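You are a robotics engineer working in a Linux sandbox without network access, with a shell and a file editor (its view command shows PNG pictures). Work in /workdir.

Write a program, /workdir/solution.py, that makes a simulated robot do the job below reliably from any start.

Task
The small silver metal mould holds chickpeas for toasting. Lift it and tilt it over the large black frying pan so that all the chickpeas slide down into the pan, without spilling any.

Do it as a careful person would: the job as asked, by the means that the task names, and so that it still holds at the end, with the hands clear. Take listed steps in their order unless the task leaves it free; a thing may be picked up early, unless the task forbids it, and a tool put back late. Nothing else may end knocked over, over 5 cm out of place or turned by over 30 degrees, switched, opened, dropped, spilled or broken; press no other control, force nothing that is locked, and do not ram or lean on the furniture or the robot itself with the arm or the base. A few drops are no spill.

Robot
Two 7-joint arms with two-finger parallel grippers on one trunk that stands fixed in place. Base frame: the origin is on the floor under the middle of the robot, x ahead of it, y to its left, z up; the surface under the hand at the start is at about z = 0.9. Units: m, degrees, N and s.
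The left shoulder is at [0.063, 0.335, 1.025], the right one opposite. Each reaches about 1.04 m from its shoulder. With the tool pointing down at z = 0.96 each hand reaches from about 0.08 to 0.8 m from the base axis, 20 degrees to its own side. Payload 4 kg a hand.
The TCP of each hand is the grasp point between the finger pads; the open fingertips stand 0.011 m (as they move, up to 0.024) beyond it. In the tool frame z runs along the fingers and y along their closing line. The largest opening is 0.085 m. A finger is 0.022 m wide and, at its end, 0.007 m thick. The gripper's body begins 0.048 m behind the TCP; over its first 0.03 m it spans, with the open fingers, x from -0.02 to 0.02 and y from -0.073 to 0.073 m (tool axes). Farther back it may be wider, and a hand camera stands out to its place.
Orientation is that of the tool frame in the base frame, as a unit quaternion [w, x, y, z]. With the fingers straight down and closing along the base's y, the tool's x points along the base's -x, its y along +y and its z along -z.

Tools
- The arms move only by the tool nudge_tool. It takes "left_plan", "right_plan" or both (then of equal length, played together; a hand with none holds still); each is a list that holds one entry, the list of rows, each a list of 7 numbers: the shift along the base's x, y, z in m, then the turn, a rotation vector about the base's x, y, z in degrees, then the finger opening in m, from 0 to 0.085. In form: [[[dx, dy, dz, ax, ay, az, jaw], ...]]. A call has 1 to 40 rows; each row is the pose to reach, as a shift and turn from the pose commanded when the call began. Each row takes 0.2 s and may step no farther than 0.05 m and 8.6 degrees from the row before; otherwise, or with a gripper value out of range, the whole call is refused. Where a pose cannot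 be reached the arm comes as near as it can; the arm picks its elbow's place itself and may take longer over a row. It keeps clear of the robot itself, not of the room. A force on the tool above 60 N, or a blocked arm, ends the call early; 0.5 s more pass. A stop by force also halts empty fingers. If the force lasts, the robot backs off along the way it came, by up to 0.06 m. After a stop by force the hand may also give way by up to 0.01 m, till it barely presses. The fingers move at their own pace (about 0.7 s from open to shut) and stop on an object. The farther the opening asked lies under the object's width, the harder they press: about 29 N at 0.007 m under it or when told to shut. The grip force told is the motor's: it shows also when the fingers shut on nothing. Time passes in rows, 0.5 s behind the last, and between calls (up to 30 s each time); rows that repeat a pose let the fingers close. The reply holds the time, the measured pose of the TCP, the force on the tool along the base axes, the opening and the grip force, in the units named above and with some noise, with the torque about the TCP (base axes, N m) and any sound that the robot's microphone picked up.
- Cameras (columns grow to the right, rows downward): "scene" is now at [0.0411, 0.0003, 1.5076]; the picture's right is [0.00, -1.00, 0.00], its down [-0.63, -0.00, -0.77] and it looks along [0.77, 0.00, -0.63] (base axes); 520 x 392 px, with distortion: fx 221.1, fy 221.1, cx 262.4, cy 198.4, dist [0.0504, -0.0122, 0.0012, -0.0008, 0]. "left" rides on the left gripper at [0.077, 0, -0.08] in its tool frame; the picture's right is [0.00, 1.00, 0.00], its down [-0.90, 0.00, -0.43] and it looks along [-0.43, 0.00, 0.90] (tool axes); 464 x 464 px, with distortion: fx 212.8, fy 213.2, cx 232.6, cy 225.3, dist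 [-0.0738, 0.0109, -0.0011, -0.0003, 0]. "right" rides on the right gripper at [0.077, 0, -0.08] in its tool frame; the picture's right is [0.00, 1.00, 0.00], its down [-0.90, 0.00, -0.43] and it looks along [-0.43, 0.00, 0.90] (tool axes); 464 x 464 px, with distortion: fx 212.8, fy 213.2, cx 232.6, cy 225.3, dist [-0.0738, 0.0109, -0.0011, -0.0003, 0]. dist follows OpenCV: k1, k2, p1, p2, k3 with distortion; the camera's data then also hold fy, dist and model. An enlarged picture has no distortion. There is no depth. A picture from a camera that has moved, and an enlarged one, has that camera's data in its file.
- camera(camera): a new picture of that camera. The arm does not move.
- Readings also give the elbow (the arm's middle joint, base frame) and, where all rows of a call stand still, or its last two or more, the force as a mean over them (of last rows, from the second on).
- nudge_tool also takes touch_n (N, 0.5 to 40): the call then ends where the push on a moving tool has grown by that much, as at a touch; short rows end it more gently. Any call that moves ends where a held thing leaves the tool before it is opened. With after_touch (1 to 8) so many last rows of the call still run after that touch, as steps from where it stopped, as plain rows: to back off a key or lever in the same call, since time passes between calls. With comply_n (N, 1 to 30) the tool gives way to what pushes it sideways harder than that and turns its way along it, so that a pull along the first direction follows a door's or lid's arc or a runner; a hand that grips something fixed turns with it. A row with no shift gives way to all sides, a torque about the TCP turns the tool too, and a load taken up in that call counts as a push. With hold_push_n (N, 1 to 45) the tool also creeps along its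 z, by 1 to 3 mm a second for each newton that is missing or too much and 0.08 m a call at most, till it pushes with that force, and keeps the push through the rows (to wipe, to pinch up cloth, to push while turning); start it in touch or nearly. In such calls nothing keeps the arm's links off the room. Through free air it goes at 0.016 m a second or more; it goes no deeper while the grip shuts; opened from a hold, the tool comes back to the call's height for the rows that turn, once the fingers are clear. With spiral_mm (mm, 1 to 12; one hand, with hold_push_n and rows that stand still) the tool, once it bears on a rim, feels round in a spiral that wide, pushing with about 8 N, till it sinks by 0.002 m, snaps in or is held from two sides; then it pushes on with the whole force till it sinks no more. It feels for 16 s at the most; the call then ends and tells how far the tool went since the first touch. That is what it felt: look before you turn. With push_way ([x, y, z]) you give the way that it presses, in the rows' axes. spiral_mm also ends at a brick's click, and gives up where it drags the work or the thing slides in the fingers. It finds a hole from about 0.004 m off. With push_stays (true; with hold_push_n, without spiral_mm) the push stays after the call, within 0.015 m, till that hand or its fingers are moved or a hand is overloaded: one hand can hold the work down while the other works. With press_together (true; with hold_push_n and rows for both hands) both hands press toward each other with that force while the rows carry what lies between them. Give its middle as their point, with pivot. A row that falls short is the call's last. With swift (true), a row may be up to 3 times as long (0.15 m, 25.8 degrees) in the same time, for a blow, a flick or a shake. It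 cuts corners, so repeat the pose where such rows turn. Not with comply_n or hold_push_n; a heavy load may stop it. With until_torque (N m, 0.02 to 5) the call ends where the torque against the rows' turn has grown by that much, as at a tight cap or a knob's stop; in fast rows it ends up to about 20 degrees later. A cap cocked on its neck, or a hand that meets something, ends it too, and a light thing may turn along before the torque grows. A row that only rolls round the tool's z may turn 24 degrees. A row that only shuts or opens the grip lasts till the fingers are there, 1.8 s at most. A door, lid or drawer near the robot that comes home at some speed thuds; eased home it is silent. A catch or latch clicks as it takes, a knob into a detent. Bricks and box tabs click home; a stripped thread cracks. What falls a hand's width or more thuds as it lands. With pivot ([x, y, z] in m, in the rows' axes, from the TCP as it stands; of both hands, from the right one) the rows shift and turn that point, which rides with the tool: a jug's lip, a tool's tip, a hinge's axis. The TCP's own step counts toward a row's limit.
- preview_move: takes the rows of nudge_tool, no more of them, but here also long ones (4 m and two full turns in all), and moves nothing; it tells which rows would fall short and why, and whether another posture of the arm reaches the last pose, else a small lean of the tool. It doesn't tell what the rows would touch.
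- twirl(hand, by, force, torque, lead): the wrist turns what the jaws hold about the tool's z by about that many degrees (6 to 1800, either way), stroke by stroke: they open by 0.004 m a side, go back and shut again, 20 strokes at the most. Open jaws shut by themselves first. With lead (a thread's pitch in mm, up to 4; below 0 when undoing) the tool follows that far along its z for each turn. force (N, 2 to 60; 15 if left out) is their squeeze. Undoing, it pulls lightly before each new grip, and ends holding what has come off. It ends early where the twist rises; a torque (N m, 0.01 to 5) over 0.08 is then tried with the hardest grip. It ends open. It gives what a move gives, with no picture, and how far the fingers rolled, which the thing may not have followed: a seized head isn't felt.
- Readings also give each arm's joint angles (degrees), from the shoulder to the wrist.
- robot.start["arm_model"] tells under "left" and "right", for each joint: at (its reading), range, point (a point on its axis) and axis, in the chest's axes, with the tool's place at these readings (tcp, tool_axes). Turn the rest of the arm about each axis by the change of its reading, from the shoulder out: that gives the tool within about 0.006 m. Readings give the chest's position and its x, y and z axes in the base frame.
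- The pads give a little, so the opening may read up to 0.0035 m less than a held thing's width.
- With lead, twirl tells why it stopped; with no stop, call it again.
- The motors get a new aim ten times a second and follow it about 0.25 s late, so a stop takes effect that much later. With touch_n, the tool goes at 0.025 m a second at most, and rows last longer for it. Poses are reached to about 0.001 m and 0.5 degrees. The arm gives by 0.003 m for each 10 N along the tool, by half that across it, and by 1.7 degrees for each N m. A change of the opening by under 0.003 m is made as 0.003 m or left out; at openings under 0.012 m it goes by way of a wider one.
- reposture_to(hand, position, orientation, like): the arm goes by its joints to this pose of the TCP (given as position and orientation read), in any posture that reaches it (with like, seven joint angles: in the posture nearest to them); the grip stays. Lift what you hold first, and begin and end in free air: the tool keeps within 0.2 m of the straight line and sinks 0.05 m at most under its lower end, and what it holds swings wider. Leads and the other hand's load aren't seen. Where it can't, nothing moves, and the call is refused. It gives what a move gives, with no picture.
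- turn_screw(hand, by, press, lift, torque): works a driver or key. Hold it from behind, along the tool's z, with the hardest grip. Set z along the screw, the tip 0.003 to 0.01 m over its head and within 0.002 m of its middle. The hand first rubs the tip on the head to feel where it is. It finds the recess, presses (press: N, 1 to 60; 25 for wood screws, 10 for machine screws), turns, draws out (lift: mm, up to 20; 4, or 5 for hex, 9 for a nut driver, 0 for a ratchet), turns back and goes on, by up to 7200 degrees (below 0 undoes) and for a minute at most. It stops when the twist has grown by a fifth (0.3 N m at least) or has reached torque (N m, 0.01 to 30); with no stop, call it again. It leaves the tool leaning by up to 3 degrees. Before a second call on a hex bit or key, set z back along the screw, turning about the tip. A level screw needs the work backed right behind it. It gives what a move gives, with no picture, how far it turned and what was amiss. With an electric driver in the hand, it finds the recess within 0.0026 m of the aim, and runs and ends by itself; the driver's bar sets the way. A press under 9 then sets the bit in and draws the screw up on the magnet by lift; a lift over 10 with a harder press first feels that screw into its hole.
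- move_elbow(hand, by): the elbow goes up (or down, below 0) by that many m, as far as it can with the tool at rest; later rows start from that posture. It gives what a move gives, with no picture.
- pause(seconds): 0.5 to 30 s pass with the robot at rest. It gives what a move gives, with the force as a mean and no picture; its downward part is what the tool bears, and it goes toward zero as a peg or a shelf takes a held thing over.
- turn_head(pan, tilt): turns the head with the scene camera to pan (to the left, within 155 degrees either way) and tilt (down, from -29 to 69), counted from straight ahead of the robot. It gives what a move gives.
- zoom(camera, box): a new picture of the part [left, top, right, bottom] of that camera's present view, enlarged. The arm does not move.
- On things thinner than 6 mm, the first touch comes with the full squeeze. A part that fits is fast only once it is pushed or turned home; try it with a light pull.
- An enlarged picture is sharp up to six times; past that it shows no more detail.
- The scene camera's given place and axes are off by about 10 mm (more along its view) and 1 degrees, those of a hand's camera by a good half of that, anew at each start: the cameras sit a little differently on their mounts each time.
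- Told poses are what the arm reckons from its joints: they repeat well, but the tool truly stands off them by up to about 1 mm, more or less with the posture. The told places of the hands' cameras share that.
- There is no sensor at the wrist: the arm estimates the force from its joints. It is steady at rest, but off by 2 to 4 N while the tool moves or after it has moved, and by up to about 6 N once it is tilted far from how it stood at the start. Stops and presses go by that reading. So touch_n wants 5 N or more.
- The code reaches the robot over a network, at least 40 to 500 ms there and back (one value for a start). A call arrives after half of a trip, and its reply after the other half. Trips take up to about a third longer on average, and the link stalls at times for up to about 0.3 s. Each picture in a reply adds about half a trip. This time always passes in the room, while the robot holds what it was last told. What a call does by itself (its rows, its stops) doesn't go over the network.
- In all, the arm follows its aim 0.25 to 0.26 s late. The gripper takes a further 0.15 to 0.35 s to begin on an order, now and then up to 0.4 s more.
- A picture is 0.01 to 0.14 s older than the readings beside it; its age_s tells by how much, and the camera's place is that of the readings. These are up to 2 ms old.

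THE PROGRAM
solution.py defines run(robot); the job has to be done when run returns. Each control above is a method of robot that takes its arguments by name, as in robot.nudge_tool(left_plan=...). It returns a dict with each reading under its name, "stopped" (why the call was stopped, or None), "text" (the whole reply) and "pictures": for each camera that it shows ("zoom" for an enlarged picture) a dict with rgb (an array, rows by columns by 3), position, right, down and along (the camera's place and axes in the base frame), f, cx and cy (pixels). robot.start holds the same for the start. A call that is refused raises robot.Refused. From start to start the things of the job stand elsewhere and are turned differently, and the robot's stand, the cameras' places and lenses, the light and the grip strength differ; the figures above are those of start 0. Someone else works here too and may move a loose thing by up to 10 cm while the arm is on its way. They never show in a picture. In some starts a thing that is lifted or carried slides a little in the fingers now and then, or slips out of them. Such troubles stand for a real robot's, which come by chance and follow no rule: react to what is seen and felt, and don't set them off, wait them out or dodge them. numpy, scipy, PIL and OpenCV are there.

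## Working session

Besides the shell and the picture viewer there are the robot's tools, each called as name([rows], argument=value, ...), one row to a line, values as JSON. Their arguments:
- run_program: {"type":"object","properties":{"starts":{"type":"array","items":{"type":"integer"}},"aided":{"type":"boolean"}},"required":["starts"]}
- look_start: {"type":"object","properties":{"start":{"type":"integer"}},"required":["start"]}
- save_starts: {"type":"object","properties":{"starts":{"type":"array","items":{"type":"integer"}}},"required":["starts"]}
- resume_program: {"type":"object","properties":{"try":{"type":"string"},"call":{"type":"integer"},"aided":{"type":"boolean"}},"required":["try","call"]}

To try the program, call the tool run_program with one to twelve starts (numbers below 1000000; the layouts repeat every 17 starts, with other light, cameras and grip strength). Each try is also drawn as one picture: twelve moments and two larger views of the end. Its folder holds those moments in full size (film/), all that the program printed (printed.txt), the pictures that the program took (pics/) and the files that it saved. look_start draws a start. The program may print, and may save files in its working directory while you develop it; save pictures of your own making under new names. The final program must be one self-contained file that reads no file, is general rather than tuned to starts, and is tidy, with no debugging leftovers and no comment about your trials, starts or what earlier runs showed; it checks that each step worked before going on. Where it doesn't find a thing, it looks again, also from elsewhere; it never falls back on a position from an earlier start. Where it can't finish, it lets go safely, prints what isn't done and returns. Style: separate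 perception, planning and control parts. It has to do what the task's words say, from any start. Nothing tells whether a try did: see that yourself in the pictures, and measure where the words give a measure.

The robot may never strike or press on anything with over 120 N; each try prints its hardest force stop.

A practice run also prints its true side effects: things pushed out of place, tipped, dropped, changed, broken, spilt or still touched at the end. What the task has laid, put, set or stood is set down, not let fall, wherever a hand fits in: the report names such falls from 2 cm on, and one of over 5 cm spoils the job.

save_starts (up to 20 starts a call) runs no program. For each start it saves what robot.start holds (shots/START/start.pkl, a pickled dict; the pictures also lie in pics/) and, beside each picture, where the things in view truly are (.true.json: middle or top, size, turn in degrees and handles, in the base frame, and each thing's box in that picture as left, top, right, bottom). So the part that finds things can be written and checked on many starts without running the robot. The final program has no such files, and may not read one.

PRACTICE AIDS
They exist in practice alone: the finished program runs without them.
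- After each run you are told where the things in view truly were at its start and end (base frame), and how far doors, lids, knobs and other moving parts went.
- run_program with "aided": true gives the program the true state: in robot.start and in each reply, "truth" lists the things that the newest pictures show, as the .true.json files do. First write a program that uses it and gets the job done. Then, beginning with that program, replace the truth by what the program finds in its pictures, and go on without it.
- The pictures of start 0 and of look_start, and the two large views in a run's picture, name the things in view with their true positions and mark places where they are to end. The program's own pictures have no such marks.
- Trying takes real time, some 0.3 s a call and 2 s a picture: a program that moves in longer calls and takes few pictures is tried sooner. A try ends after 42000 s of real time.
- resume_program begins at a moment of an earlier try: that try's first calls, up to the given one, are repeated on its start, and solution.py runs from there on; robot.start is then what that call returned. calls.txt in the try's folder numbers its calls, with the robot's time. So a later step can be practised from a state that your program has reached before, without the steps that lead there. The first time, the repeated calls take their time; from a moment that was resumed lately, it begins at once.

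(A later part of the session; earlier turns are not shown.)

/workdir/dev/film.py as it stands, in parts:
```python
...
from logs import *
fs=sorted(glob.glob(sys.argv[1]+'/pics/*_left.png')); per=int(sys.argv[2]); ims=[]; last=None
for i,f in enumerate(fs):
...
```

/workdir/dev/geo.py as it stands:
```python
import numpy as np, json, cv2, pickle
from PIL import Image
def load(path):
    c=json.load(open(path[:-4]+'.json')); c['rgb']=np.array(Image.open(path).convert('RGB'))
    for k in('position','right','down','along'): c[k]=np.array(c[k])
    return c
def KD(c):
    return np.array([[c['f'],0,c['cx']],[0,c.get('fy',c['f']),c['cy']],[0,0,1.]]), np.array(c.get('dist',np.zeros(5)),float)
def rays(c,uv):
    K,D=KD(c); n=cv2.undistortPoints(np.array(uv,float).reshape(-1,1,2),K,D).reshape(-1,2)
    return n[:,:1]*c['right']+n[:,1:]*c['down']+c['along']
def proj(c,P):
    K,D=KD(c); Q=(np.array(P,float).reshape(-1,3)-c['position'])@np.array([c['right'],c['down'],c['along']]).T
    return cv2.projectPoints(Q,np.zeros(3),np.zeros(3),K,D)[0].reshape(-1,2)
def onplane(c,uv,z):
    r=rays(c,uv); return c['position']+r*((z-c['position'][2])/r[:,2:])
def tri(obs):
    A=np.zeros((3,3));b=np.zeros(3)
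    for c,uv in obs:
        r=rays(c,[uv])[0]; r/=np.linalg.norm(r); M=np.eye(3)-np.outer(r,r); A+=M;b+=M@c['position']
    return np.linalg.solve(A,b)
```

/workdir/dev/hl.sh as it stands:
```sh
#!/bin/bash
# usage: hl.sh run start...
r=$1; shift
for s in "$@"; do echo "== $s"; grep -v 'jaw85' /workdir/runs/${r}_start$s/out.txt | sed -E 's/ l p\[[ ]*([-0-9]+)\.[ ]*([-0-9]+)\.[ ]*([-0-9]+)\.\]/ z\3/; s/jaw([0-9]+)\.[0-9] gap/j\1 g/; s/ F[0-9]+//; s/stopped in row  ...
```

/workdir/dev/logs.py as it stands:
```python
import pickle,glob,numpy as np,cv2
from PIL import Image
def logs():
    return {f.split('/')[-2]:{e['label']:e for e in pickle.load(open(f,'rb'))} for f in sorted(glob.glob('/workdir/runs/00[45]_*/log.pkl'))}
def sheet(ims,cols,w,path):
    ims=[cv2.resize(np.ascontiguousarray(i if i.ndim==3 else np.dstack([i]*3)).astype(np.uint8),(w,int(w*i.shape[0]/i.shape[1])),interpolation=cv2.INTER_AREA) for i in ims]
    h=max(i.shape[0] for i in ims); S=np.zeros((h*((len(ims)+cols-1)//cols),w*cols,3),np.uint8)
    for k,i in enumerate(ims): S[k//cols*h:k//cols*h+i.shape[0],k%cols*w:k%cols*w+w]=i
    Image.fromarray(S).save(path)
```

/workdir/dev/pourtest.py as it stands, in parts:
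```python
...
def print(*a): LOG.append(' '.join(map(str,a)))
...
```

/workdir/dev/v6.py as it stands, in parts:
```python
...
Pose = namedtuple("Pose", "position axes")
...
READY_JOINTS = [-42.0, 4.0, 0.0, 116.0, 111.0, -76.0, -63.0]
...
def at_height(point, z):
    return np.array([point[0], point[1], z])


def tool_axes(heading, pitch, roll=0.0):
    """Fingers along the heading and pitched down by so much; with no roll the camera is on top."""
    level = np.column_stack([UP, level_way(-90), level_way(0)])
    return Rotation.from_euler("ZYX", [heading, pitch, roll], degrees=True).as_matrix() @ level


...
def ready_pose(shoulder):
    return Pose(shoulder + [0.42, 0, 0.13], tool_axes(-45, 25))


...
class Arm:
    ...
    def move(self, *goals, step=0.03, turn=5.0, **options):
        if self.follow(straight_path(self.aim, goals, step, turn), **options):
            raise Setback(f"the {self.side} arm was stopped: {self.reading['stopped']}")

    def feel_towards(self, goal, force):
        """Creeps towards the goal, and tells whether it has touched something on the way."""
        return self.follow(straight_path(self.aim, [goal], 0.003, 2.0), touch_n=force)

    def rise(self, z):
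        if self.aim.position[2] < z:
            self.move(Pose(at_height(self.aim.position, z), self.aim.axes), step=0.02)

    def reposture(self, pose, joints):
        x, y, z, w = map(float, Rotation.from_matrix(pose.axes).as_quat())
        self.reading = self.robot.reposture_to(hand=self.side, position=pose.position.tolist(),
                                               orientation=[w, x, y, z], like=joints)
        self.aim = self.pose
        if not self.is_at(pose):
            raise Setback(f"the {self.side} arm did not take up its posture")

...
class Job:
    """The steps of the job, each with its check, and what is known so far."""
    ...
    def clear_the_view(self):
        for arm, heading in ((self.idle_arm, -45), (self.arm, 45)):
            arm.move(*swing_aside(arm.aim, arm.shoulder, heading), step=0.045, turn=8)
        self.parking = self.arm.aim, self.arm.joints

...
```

```bash
cd /workdir && cp dev/v3.py solution.py; dev/hl.sh 025 2 5 11 20 22 31 33 35 36 40 | cut -c1-1500; cut -c1-140 runs/025_start31/out.txt | head -24
```

```text
== 2
40 z927 u16 j52 g62.8 m[-2,-0,2] t2 y-2|41 z944 u15 j52 g62.8 m[-2,-0,2] t2 y-2|43 z1091 u15 j52 g62.8 m[-1,0,2] t2 y-2|48 z1112 u15 j52 g54.7 m[13,-0,-2] t8 y-1|50 z1112 u15 j45 g54.7 m[13,-0,-2] t8 y-1|52 z1056 u15 j45 g53.1 m[17,-0,-3] t9 y-0|54 z1042 u48 j45 g53.1 m[15,-0,-3] t43 y13|56 z1090 u48 j45 g53.1 m[16,-1,-2] t43 y13|59 z1112 u15 j45 g53.1 m[17,0,-2] t9 y-0|61 z1056 u15 j45 g53.1 m[17,-1,-2] t9 y-1|63 z1041 u48 j45 g53.1 m[16,-0,-3] t43 y13|65 z1090 u48 j45 g53.1 m[17,0,-3] t43 y13|68 z1112 u15 j45 g53.1 m[17,-1,-2] t9 y-1|71 z1057 u15 j45 g52.9 m[19,-1,-3] t12 y-0|73 z1042 u48 j45 g52.9 m[19,-0,-3] t46 y12|74 z1090 u48 j45 g52.9 m[20,-1,-4] t48 y11|78 z1111 u15 j45 g52.9 m[21,-1,-3] t18 y0|82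 z1057 u15 j45 g52.9 m[21,-2,-3] t18 y0|84 z1042 u48 j45 g52.9 m[21,-1,-3] t49 y11|86 z1091 u48 j45 g52.9 m[21,-2,-3] t49 y11|90 z1112 u15 j45 g52.4 m[23,-1,-3] t21 y1|94 z1058 u15 j45 g52.4 m[22,-1,-3] t21 y0|97 z1042 u48 j45 g52.4 m[22,-1,-3] t53 y9|101 z974 u77 j45 g52.4 m[21,-1,-3] t79 y-21|104 z983 u127 j45 g52.0 m[26,-2,-4] t128 y-26|110 z1055 u15 j45 g52.0 m[26,-3,-3] t23 y-1|113 z1040 u48 j45 g51.5 m[28,-4,-3] t49 y4|114 z1039 u48 j42 g51.5 m[28,-4,-3] t49 y4|118 z974 u77 j42 g51.5 m[29,-4,-3] t73 y-28|121 z983 u127 j42 g51.5 m[28,-4,-4] t125 y-28|124 z1018 u140 j42 g51.5 m[28,-4,-3] t134 y-22|130 z1054 u15 j42 g51.5 m[29,-4,-3] t24 y-1|132 z1048 u28 j42 g40.5 m[28,0,4] t32 y-9 STOP4|138 z1048 u28 j31 g32.0 m[31,1,10] t34 y-9|
== 5
44 z928 u16 j52 g62.8 m[-2,-1,-1] t3 y-3|45 z946 u15 j52 g62.8 m[-2,-1,-1] t4 y-2|47 z1090 u15 j52 g62.8 m[-2,0,-1] t4 y-2|52 z1113 u15 j52 g62.8 m[-1,-0,-0] t4 y-3|55 z1057 u15 j52 g62.8 m[-1,-1,-0] t4 y-2|57 z1042 u48 j52 g62.8 m[-2,-1,-1] t32 y7|61 z977 u77 j52 g61.2 m[-1,-2,-0] t67 y18|64 z986 u127 j52 g58.8 m[ 4,2,-1] t116 y14|70 z1058 u15 j52 g56.0 m[11,-2,-2] t5 y-0|71 z1057 u15 j47 g56.0 m[12,-2,-2] t5 y-0|74 z1113 u15 j47 g56.0 m[11,-2,-1] t5 y-0|77 z1091 u15 j47 g54.0 m[14,-1,-3] t9 y-1|79 z950 u15 j47 g54.0 m[14,-1,-3] t9 y-1|82 z928 u16 j47 g54.0 m[14,-1,-3] t10 y-1 STOP11|
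== 11
44 z926 u17 j52 g62.4 m[-0,1,7] t0 y2|45 z944 u15 j52 g62.4 m[0,0,7] t1 y2|47 z1090 u15 j52 g62.7 m[-5,0,5] t11 y-0|50 z1112 u15 j52 g59.6 m[ 1,-0,6] t13 y0|52 z1057 u15 j52 g59.6 m[ 1,-0,4] t13 y-0|55 z1041 u48 j52 g59.6 m[ 1,-1,4] t47 y13|59 z979 u77 j52 g59.6 m[ 1,-1,4] t76 y-13|61 z987 u127 j52 g59.6 m[ 1,-1,4] t125 y-16|67 z1060 u15 j52 g59.6 m[ 1,-1,5] t13 y-0|70 z1045 u49 j52 g59.6 m[2,0,4] t47 y13|75 z979 u77 j52 g59.6 m[ 1,-1,5] t76 y-13|77 z987 u127 j52 g59.6 m[ 0,-0,5] t125 y-15|81 z1022 u140 j52 g59.6 m[ 0,-1,4] t139 y-10|87 z1059 u15 j52 g59.6 m[ 1,-0,5] t13 y-1|89 z1044 u48 j52 g59.6 m[ 1,-0,5] t46 y13|93 z978 u77 j52 g59.6 m[ 1,-0,4] t76 y-13|96 z987 u127 j52 g58.8 m[ 3,-1,5] t125 y-15|99 z1022 u140 j52 g58.8 m[ 3,-0,5] t139 y-12|106 z1060 u15 j52 g55.2 m[11,-1,6] t13 y-0|107 z1060 u15 j46 g55.2 m[11,-1,6] t13 y-0|110 z1114 u15 j46 g55.2 m[11,0,6] t13 y-0|112 z1090 u15 j46 g55.2 m[11,-0,6] t13 y-1|114 z949 u15 j46 g55.2 m[11,-0,6] t13 y-1|117 z928 u16 j46 g55.2 m[12,0,6] t13 y-1 STOP10|
== 20
50 z927 u16 j52 g68.4 m[-3,-0,2] t0 y15|56 z928 u16 j52 g63.1 m[-3,-0,2] t0 y-1|62 z928 u16 j52 g62.7 m[-2,-1,3] t1 y-0|63 z945 u15 j52 g62.7 m[-6,-1,-0] t11 y0|66 z1090 u15 j52 g62.3 m[-4,0,1] t9 y0|71 z1112 u15 j52 g61.6 m[-3,-0,1] t6 y0|75 z1056 u15 j52 g61.6 m[-2,-0,1] t6 y0|77 z1042 u45 j52 g61.6 m[-3,-0,1] t39 y5|82 z979 u76 j52 g61.6 m[-2,-0,1] t71 y10|85 z990 u129 j52 g61.6 m[-3,0,1] t123 y7|92 z1059 u15 j52 g61.6 m[-3,-0,1] t6 y-0|95 z1114 u15 j52 g58.9 m[ 3,0,-0] t9 y-0|98 z1090 u15 j52 g58.9 m[ 3,-0,-1] t9 y0|101 z949 u15 j52 g58.9 m[ 3,-0,-1] t9 y0|104 z930 u15 j52 g58.9 m[ 3,0,-0] t9 y0 STOP9|
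== 22
41 z928 u16 j52 g68.0 m[-3,-1,2] t0 y-15|46 z928 u16 j52 g71.3 m[-4,-0,1] t0 y29|52 z928 u16 j52 g63.4 m[-4,-0,2] t0 y0|57 z928 u16 j52 g63.4 m[-2,0,2] t1 y2|61 z928 u16 j52 g63.7 m[-4,0,2] t0 y-2|63 z946 u15 j52 g63.7 m[-3,-1,2] t1 y-1|66 z1090 u15 j52 g61.6 m[-0,-1,1] t1 y-1|70 z1112 u15 j52 g58.7 m[ 4,-0,-1] t4 y-0|74 z1058 u15 j52 g56.5 m[ 9,0,-2] t8 y-1|76 z1058 u15 j47 g56.5 m[ 8,0,-1] t8 y-1|78 z1042 u48 j47 g56.5 m[ 8,-1,-1] t43 y4|82 z975 u77 j47 g55.1 m[10,0,-2] t73 y8|85 z983 u127 j47 g55.1 m[11,1,-1] t122 y6|90 z1056 u15 j47 g55.1 m[11,-1,-1] t8 y-0|93 z1040 u49 j47 g55.1 m[11,-1,-2] t43 y3|96 z974 u77 j47 g55.1 m[11,0,-1] t73 y7|99 z984 u127 j47 g53.6 m[17,1,-3] t125 y3|103 z1018 u140 j47 g53.6 m[17,1,-2] t139 y1|109 z1056 u15 j47 g53.6 m[17,-1,-2] t12 y-1|111 z1040 u49 j47 g53.6 m[17,-0,-2] t46 y1|116 z974 u77 j47 g53.6 m[16,0,-2] t75 y4|119 z983 u127 j47 g53.6 m[18,1,-2] t125 y3|122 z1017 u140 j47 g53.6 m[18,1,-3] t140 y1|129 z1055 u15 j47 g53.6 m[18,-1,-3] t14 y-1|131 z1110 u15 j47 g53.6 m[18,-0,-4] t14 y-1|135 z1090 u15 j47 g53.6 m[18,-0,-4] t15 y-0|137 z950 u15 j47 g53.6 m[17,1,-4] t15 y-0|140 z929 u16 j47 g53.6 m[18,0,-3] t15 y-0 STOP11|
== 31
50 z928 u16 j52 g63.3 m[-3,0,2] t2 y1|56 z928 u16 j52 g63.5 m[-5,-0,0] t0 y-2|61 z929 u16 j52 g63.5 m[-4,1,1] t0 y2|91 z928 u16 j52 g63.5 m[-4,0,1] t0 y0|97 z929 u16 j52 g63.5 m[-5,-0,0] t0 y-2|102 z929 u16 j52 g63.5 m[-4,1,-2] t0 y-1|154 z928 u16 j52 g63.3 m[-2,0,4] t1 y2|160 z929 u15 j52 g63.5 m[-4,1,3] t0 y-1|165 z929 u16 j52 g63.5 m[-3,0,4] t0 y2|171 z929 u15 j52 g63.5 m[-3,-0,4] t0 y-2|176 z929 u15 j52 g63.5 m[-4,-0,2] t1 y-1|178 z946 u15 j52 g63.5 m[-4,0,3] t2 y-1|180 z1090 u15 j52 g62.0 m[-1,-0,1] t1 y-1|185 z1112 u15 j52 g60.5 m[ 2,-1,0] t3 y-0|189 z1056 u15 j52 g60.5 m[ 2,-1,-0] t3 y-0|191 z1043 u44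 j52 g60.5 m[ 2,-1,-0] t35 y14|196 z977 u76 j52 g58.5 m[ 6,0,-1] t71 y-25|199 z991 u130 j52 g58.5 m[ 5,-0,-0] t123 y-23|205 z1057 u15 j52 g56.0 m[10,-0,-2] t7 y-0|207 z1056 u15 j47 g56.0 m[10,-0,-1] t7 y0|210 z1111 u15 j47 g56.0 m[10,0,-2] t7 y0|213 z1090 u15 j47 g56.0 m[10,0,-1] t7 y-0|215 z950 u15 j47 g56.0 m[10,0,-1] t7 y-0|218 z930 u15 j47 g56.0 m[ 9,-0,-2] t7 y0 STOP10|
== 33
43 z927 u16 j52 g67.6 m[-2,-0,5] t0 y13|50 z928 u16 j52 g69.2 m[-4,-0,2] t0 y-17|56 z928 u16 j52 g62.4 m[-0,-1,2] t4 y2|57 z945 u15 j52 g62.4 m[-1,-1,3] t3 y2|60 z1090 u15 j52 g62.4 m[ 0,-1,2] t4 y2|65 z1112 u15 j52 g61.2 m[2,1,2] t1 y1|68 z1057 u15 j52 g57.6 m[ 8,0,-0] t4 y1|69 z1057 u15 j48 g57.6 m[ 9,-0,0] t4 y1|72 z1042 u44 j48 g57.6 m[ 8,-0,-0] t36 y16|74 z1091 u44 j48 g57.6 m[ 9,-0,-0] t36 y16|78 z1114 u15 j48 g57.6 m[8,0,1] t4 y1|82 z1058 u15 j48 g57.6 m[ 8,-0,0] t4 y1|84 z1042 u49 j48 g57.6 m[ 8,-0,-0] t40 y17|87 z1090 u48 j48 g52.8 m[17,-0,-3] t44 y13|92 z1111 u15 j48 g52.8 m[17,-0,-2] t10 y-0|94 z1112 u15 j43 g52.8 m[17,0,-2] t10 y-0|97 z1057 u15 j43 g52.8 m[17,0,-2] t9 y0|99 z1042 u44 j43 g52.8 m[17,-1,-3] t40 y13|101 z1091 u44 j43 g52.8 m[16,0,-3] t39 y13|105 z1112 u15 j43 g52.8 m[17,-0,-2] t9 y-0|108 z1057 u15 j43 g52.8 m[17,0,-3] t9 y-0|111 z1042 u44 j43 g52.8 m[17,0,-2] t40 y13|113 z1089 u44 j43 g52.8 m[17,-0,-2] t40 y13|117 z1112 u15 j43 g52.8 m[17,0,-3] t9 y-0|120 z1057 u15 j43 g52.8 m[17,-1,-2] t9 y0|123 z1044 u44 j43 g52.8 m[16,0,-3] t39 y13|125 z1090 u44 j43 g52.8 m[17,-0,-2] t40 y13|129 z1113 u15 j43 g52.8 m[19,-0,-2] t12 y0|133 z1057 u15 j43 g52.8 m[19,-0,-3] t12 y-0|135 z1041 u44 j43 g52.8 m[19,-1,-3] t41 y13|137 z1090 u44 j43 g52.8 m[19,-0,-3] t41 y13|142 z1112 u15 j43 g52.8 m[21,-1,-3] t16 y1|146 z1057 u15 j43 g52.8 m[21,-1,-3] t16 y0|148 z1042 u42 j43 g52.8 m[20,-0,-3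] t42 y12|150 z1089 u42 j43 g52.8 m[21,-0,-3] t42 y12|154 z1112 u15 j43 g52.8 m[21,-
== 35
45 z928 u16 j52 g67.7 m[-3,2,5] t0 y15|51 z928 u16 j52 g63.3 m[-3,1,5] t0 y-2|57 z929 u16 j52 g63.3 m[-3,1,4] t2 y-3|62 z929 u16 j52 g63.6 m[-3,0,4] t1 y-2|67 z929 u16 j52 g63.3 m[-3,2,3] t0 y2|68 z945 u15 j52 g63.3 m[-3,2,4] t2 y3|70 z1090 u15 j52 g63.3 m[-3,2,3] t2 y2|76 z1112 u15 j52 g61.6 m[-1,2,2] t1 y2|80 z1058 u15 j52 g58.0 m[5,2,0] t5 y2|83 z1042 u49 j52 g58.0 m[5,1,1] t41 y8|87 z979 u77 j52 g58.0 m[7,2,2] t71 y13|90 z988 u127 j52 g58.0 m[ 8,-0,1] t119 y8|96 z1060 u15 j52 g58.0 m[5,1,1] t5 y1|99 z1114 u15 j52 g54.8 m[12,1,-1] t8 y0|101 z1114 u15 j45 g54.8 m[12,1,-1] t8 y0|105 z1089 u15 j45 g53.2 m[17,1,-5] t10 y0|107 z950 u15 j45 g53.2 m[17,1,-8] t11 y0|110 z930 u15 j45 g53.2 m[18,1,-8] t12 y0 STOP10|
== 36
42 z927 u17 j52 g63.2 m[-1,-0,3] t1 y-2|48 z928 u16 j52 g63.2 m[-3,-1,2] t0 y-1|53 z928 u16 j52 g63.2 m[-3,-0,4] t0 y-1|58 z928 u16 j52 g63.6 m[-3,1,5] t0 y2|63 z927 u16 j52 g63.2 m[-2,-1,4] t0 y-2|64 z944 u15 j52 g63.2 m[-2,-0,4] t2 y-2|66 z1090 u15 j52 g63.2 m[-2,0,5] t1 y-2|72 z1112 u15 j52 g63.2 m[-2,0,4] t1 y-2|76 z1058 u15 j52 g61.5 m[0,0,3] t1 y-2|78 z1042 u48 j52 g61.5 m[1,0,3] t37 y14|82 z978 u77 j52 g59.2 m[ 5,-0,1] t69 y-11|85 z987 u127 j52 g59.2 m[ 5,-1,1] t117 y-12|91 z1059 u15 j52 g59.2 m[5,1,1] t5 y-2|94 z1115 u15 j52 g56.8 m[9,0,0] t6 y-1|96 z1114 u15 j47 g56.8 m[9,0,0] t6 y-1|100 z1090 u15 j47 g56.8 m[ 9,0,-0] t6 y-2|102 z949 u15 j47 g56.8 m[ 9,-0,1] t6 y-2|105 z930 u15 j47 g56.8 m[ 8,-0,-0] t6 y-2 STOP9|
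== 40
173 z928 u16 j52 g69.7 m[-2,0,4] t0 y-22|179 z928 u16 j52 g61.9 m[-0,1,9] t1 y3|181 z945 u15 j52 g61.9 m[-0,1,9] t0 y2|183 z1090 u15 j52 g61.9 m[-0,1,10] t0 y2|188 z1112 u15 j52 g60.1 m[3,1,9] t4 y2|191 z1058 u15 j52 g60.1 m[ 3,-0,8] t4 y1|194 z1042 u48 j52 g60.1 m[2,0,9] t39 y21|195 z1089 u48 j52 g60.1 m[3,1,9] t39 y21|199 z1090 u15 j52 g58.0 m[6,0,8] t7 y1|201 z950 u15 j52 g58.0 m[6,1,9] t7 y1|204 z929 u15 j52 g58.0 m[ 5,-0,8] t8 y1 STOP10|
3.9 r p[ 271. -541. 1208.] up90 jaw85.0 gap85.3 F0 m[570. 555. 286.] t0 y-27 
8.2 l p[ 306.  579. 1236.] up90 jaw85.0 gap85.3 F0 m[ 345. -412.  314.] t0 y-22 
29.1 l p[ 600.  230. 1056.] up62 jaw85.0 gap85.3 F0 m[-22.  16. 153.] t0 y-5 
33.9 l p[ 573.  205. 1055.] up62 jaw85.0 gap85.3 F0 m[-13. -22. 154.] t0 y20 
38.4 l p[ 594.  215. 1005.] up15 jaw85.0 gap85.3 F0 m[-59.  -1.  94.] t0 y8 
43.2 l p[594. 215. 928.] up16 jaw85.0 gap85.3 F0 m[16. -1. 73.] t0 y8 
46.5 l p[645. 163. 928.] up16 jaw85.0 gap85.3 F0 m[-3.  0.  3.] t0 y8 
48.3 l p[645. 162. 928.] up16 jaw85.0 gap85.3 F0 m[-3.  0.  2.] t0 y8 
50.4 l p[645. 162. 928.] up16 jaw52.0 gap63.3 F24 m[-3.  0.  2.] t2 y1 
52.7 l p[645. 162. 928.] up16 jaw85.0 gap85.3 F0 m[-4.  0.  2.] t0 y0 
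54.0 l p[644. 158. 929.] up16 jaw85.0 gap85.3 F0 m[-5. -4. -0.] t0 y-5 
56.1 l p[644. 158. 928.] up16 jaw52.0 gap63.5 F24 m[-5. -0.  0.] t0 y-2 
58.4 l p[645. 158. 928.] up16 jaw85.0 gap85.3 F0 m[-4. -0.  0.] t0 y-1 
59.7 l p[647. 162. 929.] up16 jaw85.0 gap85.3 F0 m[-5.  4.  1.] t0 y6 
61.8 l p[647. 161. 929.] up16 jaw52.0 gap63.5 F25 m[-4.  1.  1.] t0 y2 
64.0 l p[647. 160. 929.] up16 jaw85.0 gap85.3 F0 m[-5.  1.  1.] t0 y2 
65.3 l p[644. 157. 928.] up16 jaw85.0 gap85.3 F0 m[-5. -4.  0.] t0 y-3 
66.6 l p[645. 157. 928.] up16 jaw85.0 gap85.3 F0 m[-5. -3. -0.] t0 y-3 
67.9 l p[645. 160. 945.] up15 jaw85.0 gap85.3 F0 m[-20.  -1.   6.] t0 y-3 
70.6 l p[ 601.  234. 1057.] up62 jaw85.0 gap85.3 F0 m[-18.  17. 157.] t0 y-12 
75.4 l p[ 575.  209. 1056.] up61 jaw85.0 gap85.3 F0 m[-18. -18. 156.] t0 y13 
79.6 l p[ 594.  214. 1005.] up15 jaw85.0 gap85.3 F0 m[-59.  -0.  93.] t0 y0 
84.5 l p[594. 214. 928.] up16 jaw85.0 gap85.3 F0 m[16. -1. 73.] t0 y0 
87.8 l p[646. 161. 928.] up16 jaw85.0 gap85.3 F0 m[-4.  0.  2.] t0 y0 
```

```bash
cd /workdir && sed -n 15,24p runs/025_start5/calls.txt | cut -c1-300; for s in 8 12 40; do echo == $s; cut -c1-110 runs/025_start$s/out.txt | sed -n 5,10p; done; python - <<'E'
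import pickle,json
st=pickle.load(open('/workdir/shots/0/start.pkl','rb'))
print(st['arm_model']['left'])
E
```

```text
15 38.8 s nudge_tool
16 38.9 s camera
17 41.3 s nudge_tool
18 41.4 s camera
19 42.4 s nudge_tool
20 44.2 s nudge_tool
21 45.4 s nudge_tool
22 47.7 s nudge_tool
23 47.8 s camera
24 48.0 s camera
== 8
33.8 l p[ 358.  210. 1002.] up15 jaw85.0 gap85.2 F0 m[-57.  -1.  91.] t0 y-7 
37.7 l p[359. 211. 929.] up16 jaw85.0 gap85.2 F0 m[16. -0. 74.] t0 y-7 
40.1 l p[330. 144. 928.] up17 jaw85.0 gap85.2 F0 m[-3. -1.  3.] t0 y-7 
41.1 l p[330. 143. 928.] up17 jaw85.0 gap85.2 F0 m[-3. -1.  2.] t0 y-7 
42.9 l p[330. 143. 928.] up17 jaw52.0 gap62.8 F34 m[-3. -0.  1.] t1 y-2 
44.0 l p[329. 141. 946.] up15 jaw52.0 gap62.8 F34 m[-3. -1.  0.] t3 y-2 
== 12
35.3 l p[ 370.  281. 1004.] up15 jaw85.0 gap85.2 F0 m[-58.   0.  90.] t0 y-1 
39.4 l p[371. 282. 928.] up16 jaw85.0 gap85.2 F0 m[16.  0. 71.] t0 y-1 
42.0 l p[366. 209. 927.] up17 jaw85.0 gap85.2 F0 m[-3.  0.  1.] t0 y-1 
43.2 l p[366. 209. 927.] up17 jaw85.0 gap85.2 F0 m[-3. -0.  1.] t0 y-2 
44.9 l p[366. 208. 927.] up17 jaw52.0 gap62.8 F29 m[-3. -0.  0.] t0 y-2 
46.9 l p[364. 208. 945.] up15 jaw52.0 gap62.8 F28 m[-3.  0.  0.] t1 y-1 
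== 40
33.7 l p[ 547.  238. 1006.] up15 jaw85.0 gap85.3 F0 m[-59.   2.  94.] t0 y-23 
38.3 l p[547. 237. 928.] up16 jaw85.0 gap85.3 F0 m[16.  1. 72.] t0 y-23 stopped in row 9 (left hand): the forc
39.4 l p[547. 237. 929.] up15 jaw85.0 gap85.3 F0 m[15.  1. 73.] t0 y-23 
40.4 l p[547. 237. 948.] up15 jaw85.0 gap85.3 F0 m[-4.  1. 78.] t0 y-24 
42.7 l p[ 547.  237. 1090.] up15 jaw85.0 gap85.3 F0 m[-141.    1.  115.] t0 y-23 
45.1 l p[ 555.  253. 1055.] up61 jaw85.0 gap85.3 F0 m[-18.  18. 155.] t0 y26 
{'at': [28.19, 2.65, -2.66, 74.21, 0.13, 103.14, 149.2], 'range': [[-175.0, 175.0], [-126.0, 126.0], [-175.0, 175.0], [2.0, 145.0], [-175.0, 175.0], [-117.0, 117.0], [-175.0, 175.0]], 'point': [[0.06, 0.33, -0.1284], [0.0625, 0.3347, 0.0], [0.0741, 0.3358, 0.2102], [0.0794, 0.3257, 0.4203], [0.2505, 0.2163, 0.4677], [0.339, 0.1633, 0.4918], [0.3389, 0.1631, 0.3244]], 'axis': [[0.0, 0.0, -1.0], [0.4724, 0.8814, 0.0], [0.0408, -0.0218, 0.9989], [0.5127, 0.8586, -0.0021], [0.8363, -0.4988, 0.2274], [0.5122, 0.8588, 0.0], [0.0001, -0.0001, -1.0]], 'slides': [False, False, False, False, False, False, False], 'tcp': [0.3389, 0.1631, 0.1823], 'tool_axes': [[-1.0, 0.0002, -0.0001], [0.0002, 1.0, -0.0001], [0.0001, -0.0001, -1.0]]}
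```

```bash
cd /workdir && ls runs/025_start5/film; python - <<'E'
import cv2,glob,numpy as np
fs=sorted(glob.glob('/workdir/runs/025_start40/film/*.png'))
print([cv2.imread(f).shape for f in fs][:3])
E
```

```text
00_0s.png
01_8s.png
02_9s.png
03_25s.png
04_39s.png
05_44s.png
06_55s.png
07_61s.png
08_78s.png
09_84s.png
10_91s.png
11_92s.png
[(400, 640, 3), (400, 640, 3), (400, 640, 3)]
```

```bash
cd /workdir && python - <<'E'
import cv2,numpy as np
a=cv2.imread('runs/025_start5/film/04_39s.png'); b=cv2.imread('runs/025_start5/film/09_84s.png')
cv2.imwrite('/tmp/a.png',np.hstack([cv2.resize(x,None,fx=1.4,fy=1.4,interpolation=cv2.INTER_CUBIC) for x in (a,b)]))
E
```

```text
(no output)
```

View /tmp/a.png

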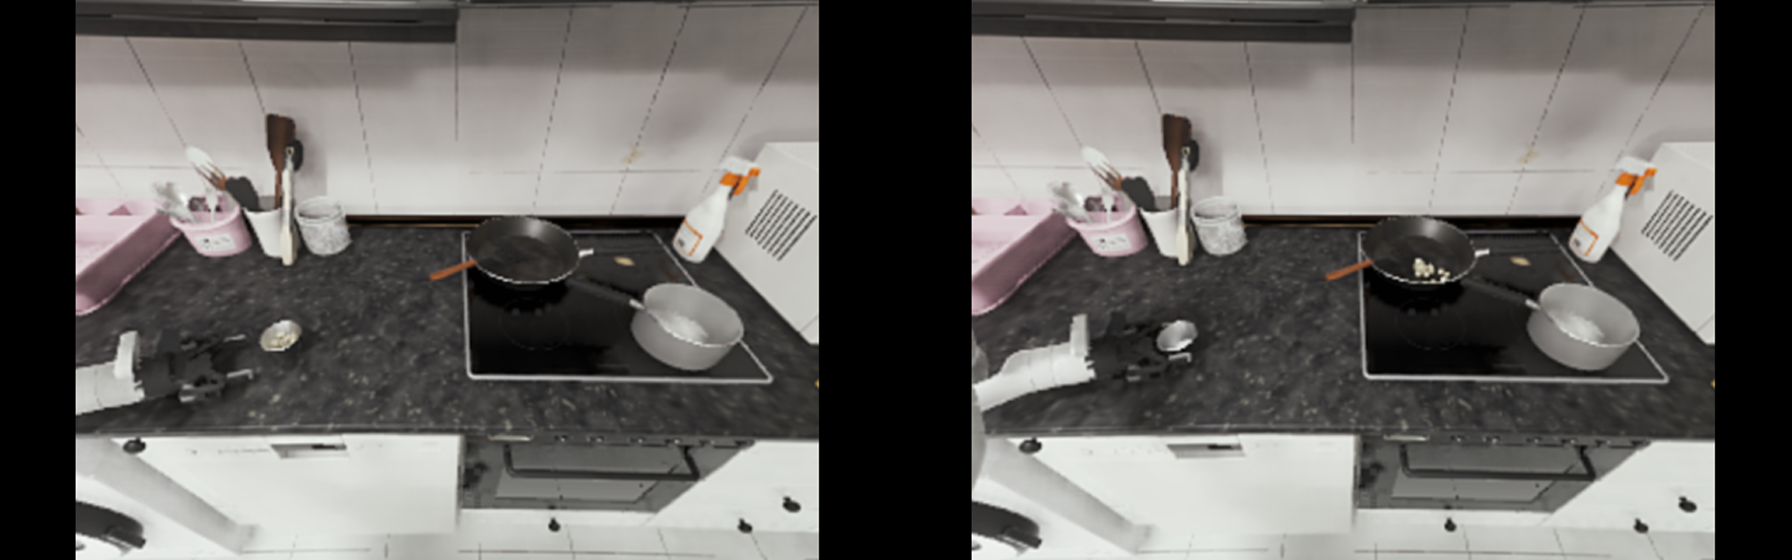

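```bash
cd /workdir && cat dev/v6.py > solution.py && cat >> solution.py <<'E'

def run(robot):
    job=Job(robot); job.clear_the_view(); arm=job.arm
    arm.reposture(ready_pose(arm.shoulder),READY_JOINTS)
    P=np.array([.56,.2,.96])
    for pitch in (12,15,18,21,25,30):
        ax=tool_axes(-45,pitch)
        arm.move(Pose(P,ax)); arm.move(Pose(at_height(P,.94),ax),step=.01)
        f0=np.array(robot.pause(seconds=.6)['left_ft_force'])
        arm.feel_towards(Pose(at_height(P,.905),ax),7)
        r=robot.pause(seconds=.6); f=np.array(r['left_ft_force'])-f0; t=np.array(r['left_torque'])
        print(pitch,np.round(r['left_position'],4),f.round(1),'lever',(ax.T@t).round(2))
        arm.rise(.96)
E
```

```text
(no output)
```

run_program(starts=[5], aided=true)

```text
start 5: the program ran to its end; ended at 71 s after 39 calls; force stops 0; side effects: none; picture: runs/026_start5/film.png
truly, at the start (base frame, m): flan mould middle [0.497, 0.347, 0.924], turned 130.0 degrees; large frying pan middle [0.787, -0.283, 0.951], turned -98.0 degrees; oven function knob middle [0.362, -0.223, 0.8], turned to 0.0 degrees (shut 0.0, open 180.0); dishwasher start button middle [0.338, 0.041, 0.783], slid to -0.0 (shut 0.0, open 0.002); oven temperature knob middle [0.362, -0.293, 0.8], turned to 0.0 degrees (shut 0.0, open 275.0)
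truly, at the end (base frame, m): flan mould middle [0.501, 0.356, 0.924], turned 134.0 degrees; large frying pan middle [0.787, -0.283, 0.951], turned -98.0 degrees; dishwasher delay button middle [0.338, 0.176, 0.783], slid to -0.0 (shut 0.0, open 0.002); dishwasher half load button middle [0.338, 0.139, 0.783], slid to -0.0 (shut 0.0, open 0.002); dishwasher start button middle [0.338, 0.041, 0.783], slid to -0.0 (shut 0.0, open 0.002); dishwasher quick button middle [0.338, 0.373, 0.783], slid to -0.0 (shut 0.0, open 0.002); sponge middle [0.41, -0.75, 0.916]; dishwasher intensive button middle [0.338, 0.405, 0.783], slid to -0.0 (shut 0.0, open 0.002); tongs arm middle [0.826, 0.439, 0.996], turned to 0.2 degrees (shut 0.0, open 18.0); salt jar middle [0.888, 0.367, 0.959], turned -90.0 degrees; kitchen tongs middle [0.854, 0.432, 1.02], turned 167.0 degrees; saucepan middle [0.551, -0.402, 0.967], turned 75.0 degrees; slotted turner middle [0.735, -0.075, 0.951], turned -49.0 degrees; dishwasher auto button middle [0.338, 0.437, 0.783], slid to -0.0 (shut 0.0, open 0.002); dishwasher eco button middle [0.338, 0.469, 0.783], slid to -0.0 (shut 0.0, open 0.002); front right ring knob middle [0.362, -0.58, 0.8], turned to 0.0 degrees (shut 0.0, open 240.0)
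truly, parts that move: oven function knob turns from 0 (shut) to 180 (open) degrees: 0 at the start, 0 to 0 on the way, 0 at the end; dishwasher start button slides from 0 (shut) to 2 (open) mm: -0 at the start, -0 to -0 on the way, -0 at the end; oven temperature knob turns from 0 (shut) to 275 (open) degrees: 0 at the start, 0 to 0 on the way, 0 at the end; front right ring knob turns from 0 (shut) to 240 (open) degrees: 0 at the start, 0 to 0 on the way, 0 at the end; microwave door turns from 0 (shut) to 100 (open) degrees: 0 at the start, 0 to 0 on the way, 0 at the end; back right ring knob turns from 0 (shut) to 240 (open) degrees: 0 at the start, 0 to 0 on the way, 0 at the end; back left ring knob turns from 0 (shut) to 240 (open) degrees: 0 at the start, 0 to 0 on the way, 0 at the end; tongs arm turns from 0 (shut) to 18 (open) degrees: 0.2 at the start, 0.2 to 0.2 on the way, 0.2 at the end
12 [0.5598 0.1989 0.9339] [-0.4  0.1  1.3] lever [ 0.07 -0.49 -0.11]
15 [0.5602 0.2004 0.9299] [0.3 0.7 3.5] lever [-0.   -0.39  0.07]
18 [0.5605 0.2004 0.9241] [ 0.  -0.5 -0.9] lever [-0.09 -0.25  0.04]
21 [0.5599 0.1995 0.9198] [ 0.9 -0.1 -1.9] lever [-0.01 -0.22  0.04]
25 [0.5598 0.2003 0.9143] [0.3 0.8 0.3] lever [-0.05 -0.22 -0.13]
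30 [0.5605 0.1998 0.9145] [-0.6  1.1  1.2] lever [-0.05 -0.22 -0.05]
```

```bash
cd /workdir && cp dev/v3.py solution.py; for s in 33 2 40 8; do ls runs/025_start$s/pics/*left.png | sed 's/.*\///; s/_left.png//' | tr '\n' ' '; echo; done; grep -n "" runs/025_start33/calls.txt | sed -n 28,48p | tr '\n' ' '
```

```text
000 012 015 017 020 022 036 040 045 051 055 062 066 071 075 080 084 089 093 098 102 107 111 119 
000 012 015 017 020 022 028 034 037 043 047 052 056 061 065 070 074 080 089 
000 012 015 017 025 027 030 038 040 043 051 053 056 064 066 069 076 079 081 088 091 093 100 103 105 107 110 119 123 127 135 
000 012 015 017 020 022 028 032 036 042 051 
28:28 60.2 s nudge_tool 29:29 60.5 s camera 30:30 60.9 s camera 31:31 61.4 s zoom 32:32 65.2 s nudge_tool 33:33 65.5 s camera 34:34 68.4 s nudge_tool 35:35 69.8 s nudge_tool 36:36 72.1 s nudge_tool 37:37 72.5 s camera 38:38 74.8 s nudge_tool 39:39 75.2 s camera 40:40 75.8 s zoom 41:41 78.7 s nudge_tool 42:42 79.1 s camera 43:43 82.3 s nudge_tool 44:44 84.9 s nudge_tool 45:45 85.1 s camera 46:46 87.3 s nudge_tool 47:47 87.6 s camera 48:48 88.2 s zoom 
```

```bash
cd /workdir && python - <<'E'
import cv2,numpy as np
L=[('33','036'),('33','040'),('33','051'),('2','034'),('2','037'),('40','123'),('40','127'),('8','036')]
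ims=[cv2.resize(cv2.imread(f'runs/025_start{s}/pics/{n}_left.png'),(380,380)) for s,n in L]
cv2.imwrite('/tmp/a.png',np.vstack([np.hstack(ims[:4]),np.hstack(ims[4:])]))
E
cd dev; python spread.py ../runs/025_start{5,11,20,22,31,35,36,8,12} >/dev/null 2>&1 && cp /tmp/a.png /tmp/b.png; cd ..; python - <<'E'
import cv2,numpy as np
L=[('33','036'),('33','040'),('33','051'),('2','034'),('2','037'),('40','123'),('40','127'),('8','036')]
ims=[cv2.resize(cv2.imread(f'runs/025_start{s}/pics/{n}_left.png'),(380,380)) for s,n in L]
cv2.imwrite('/tmp/a.png',np.vstack([np.hstack(ims[:4]),np.hstack(ims[4:])]))
E
```

```text
(no output)
```

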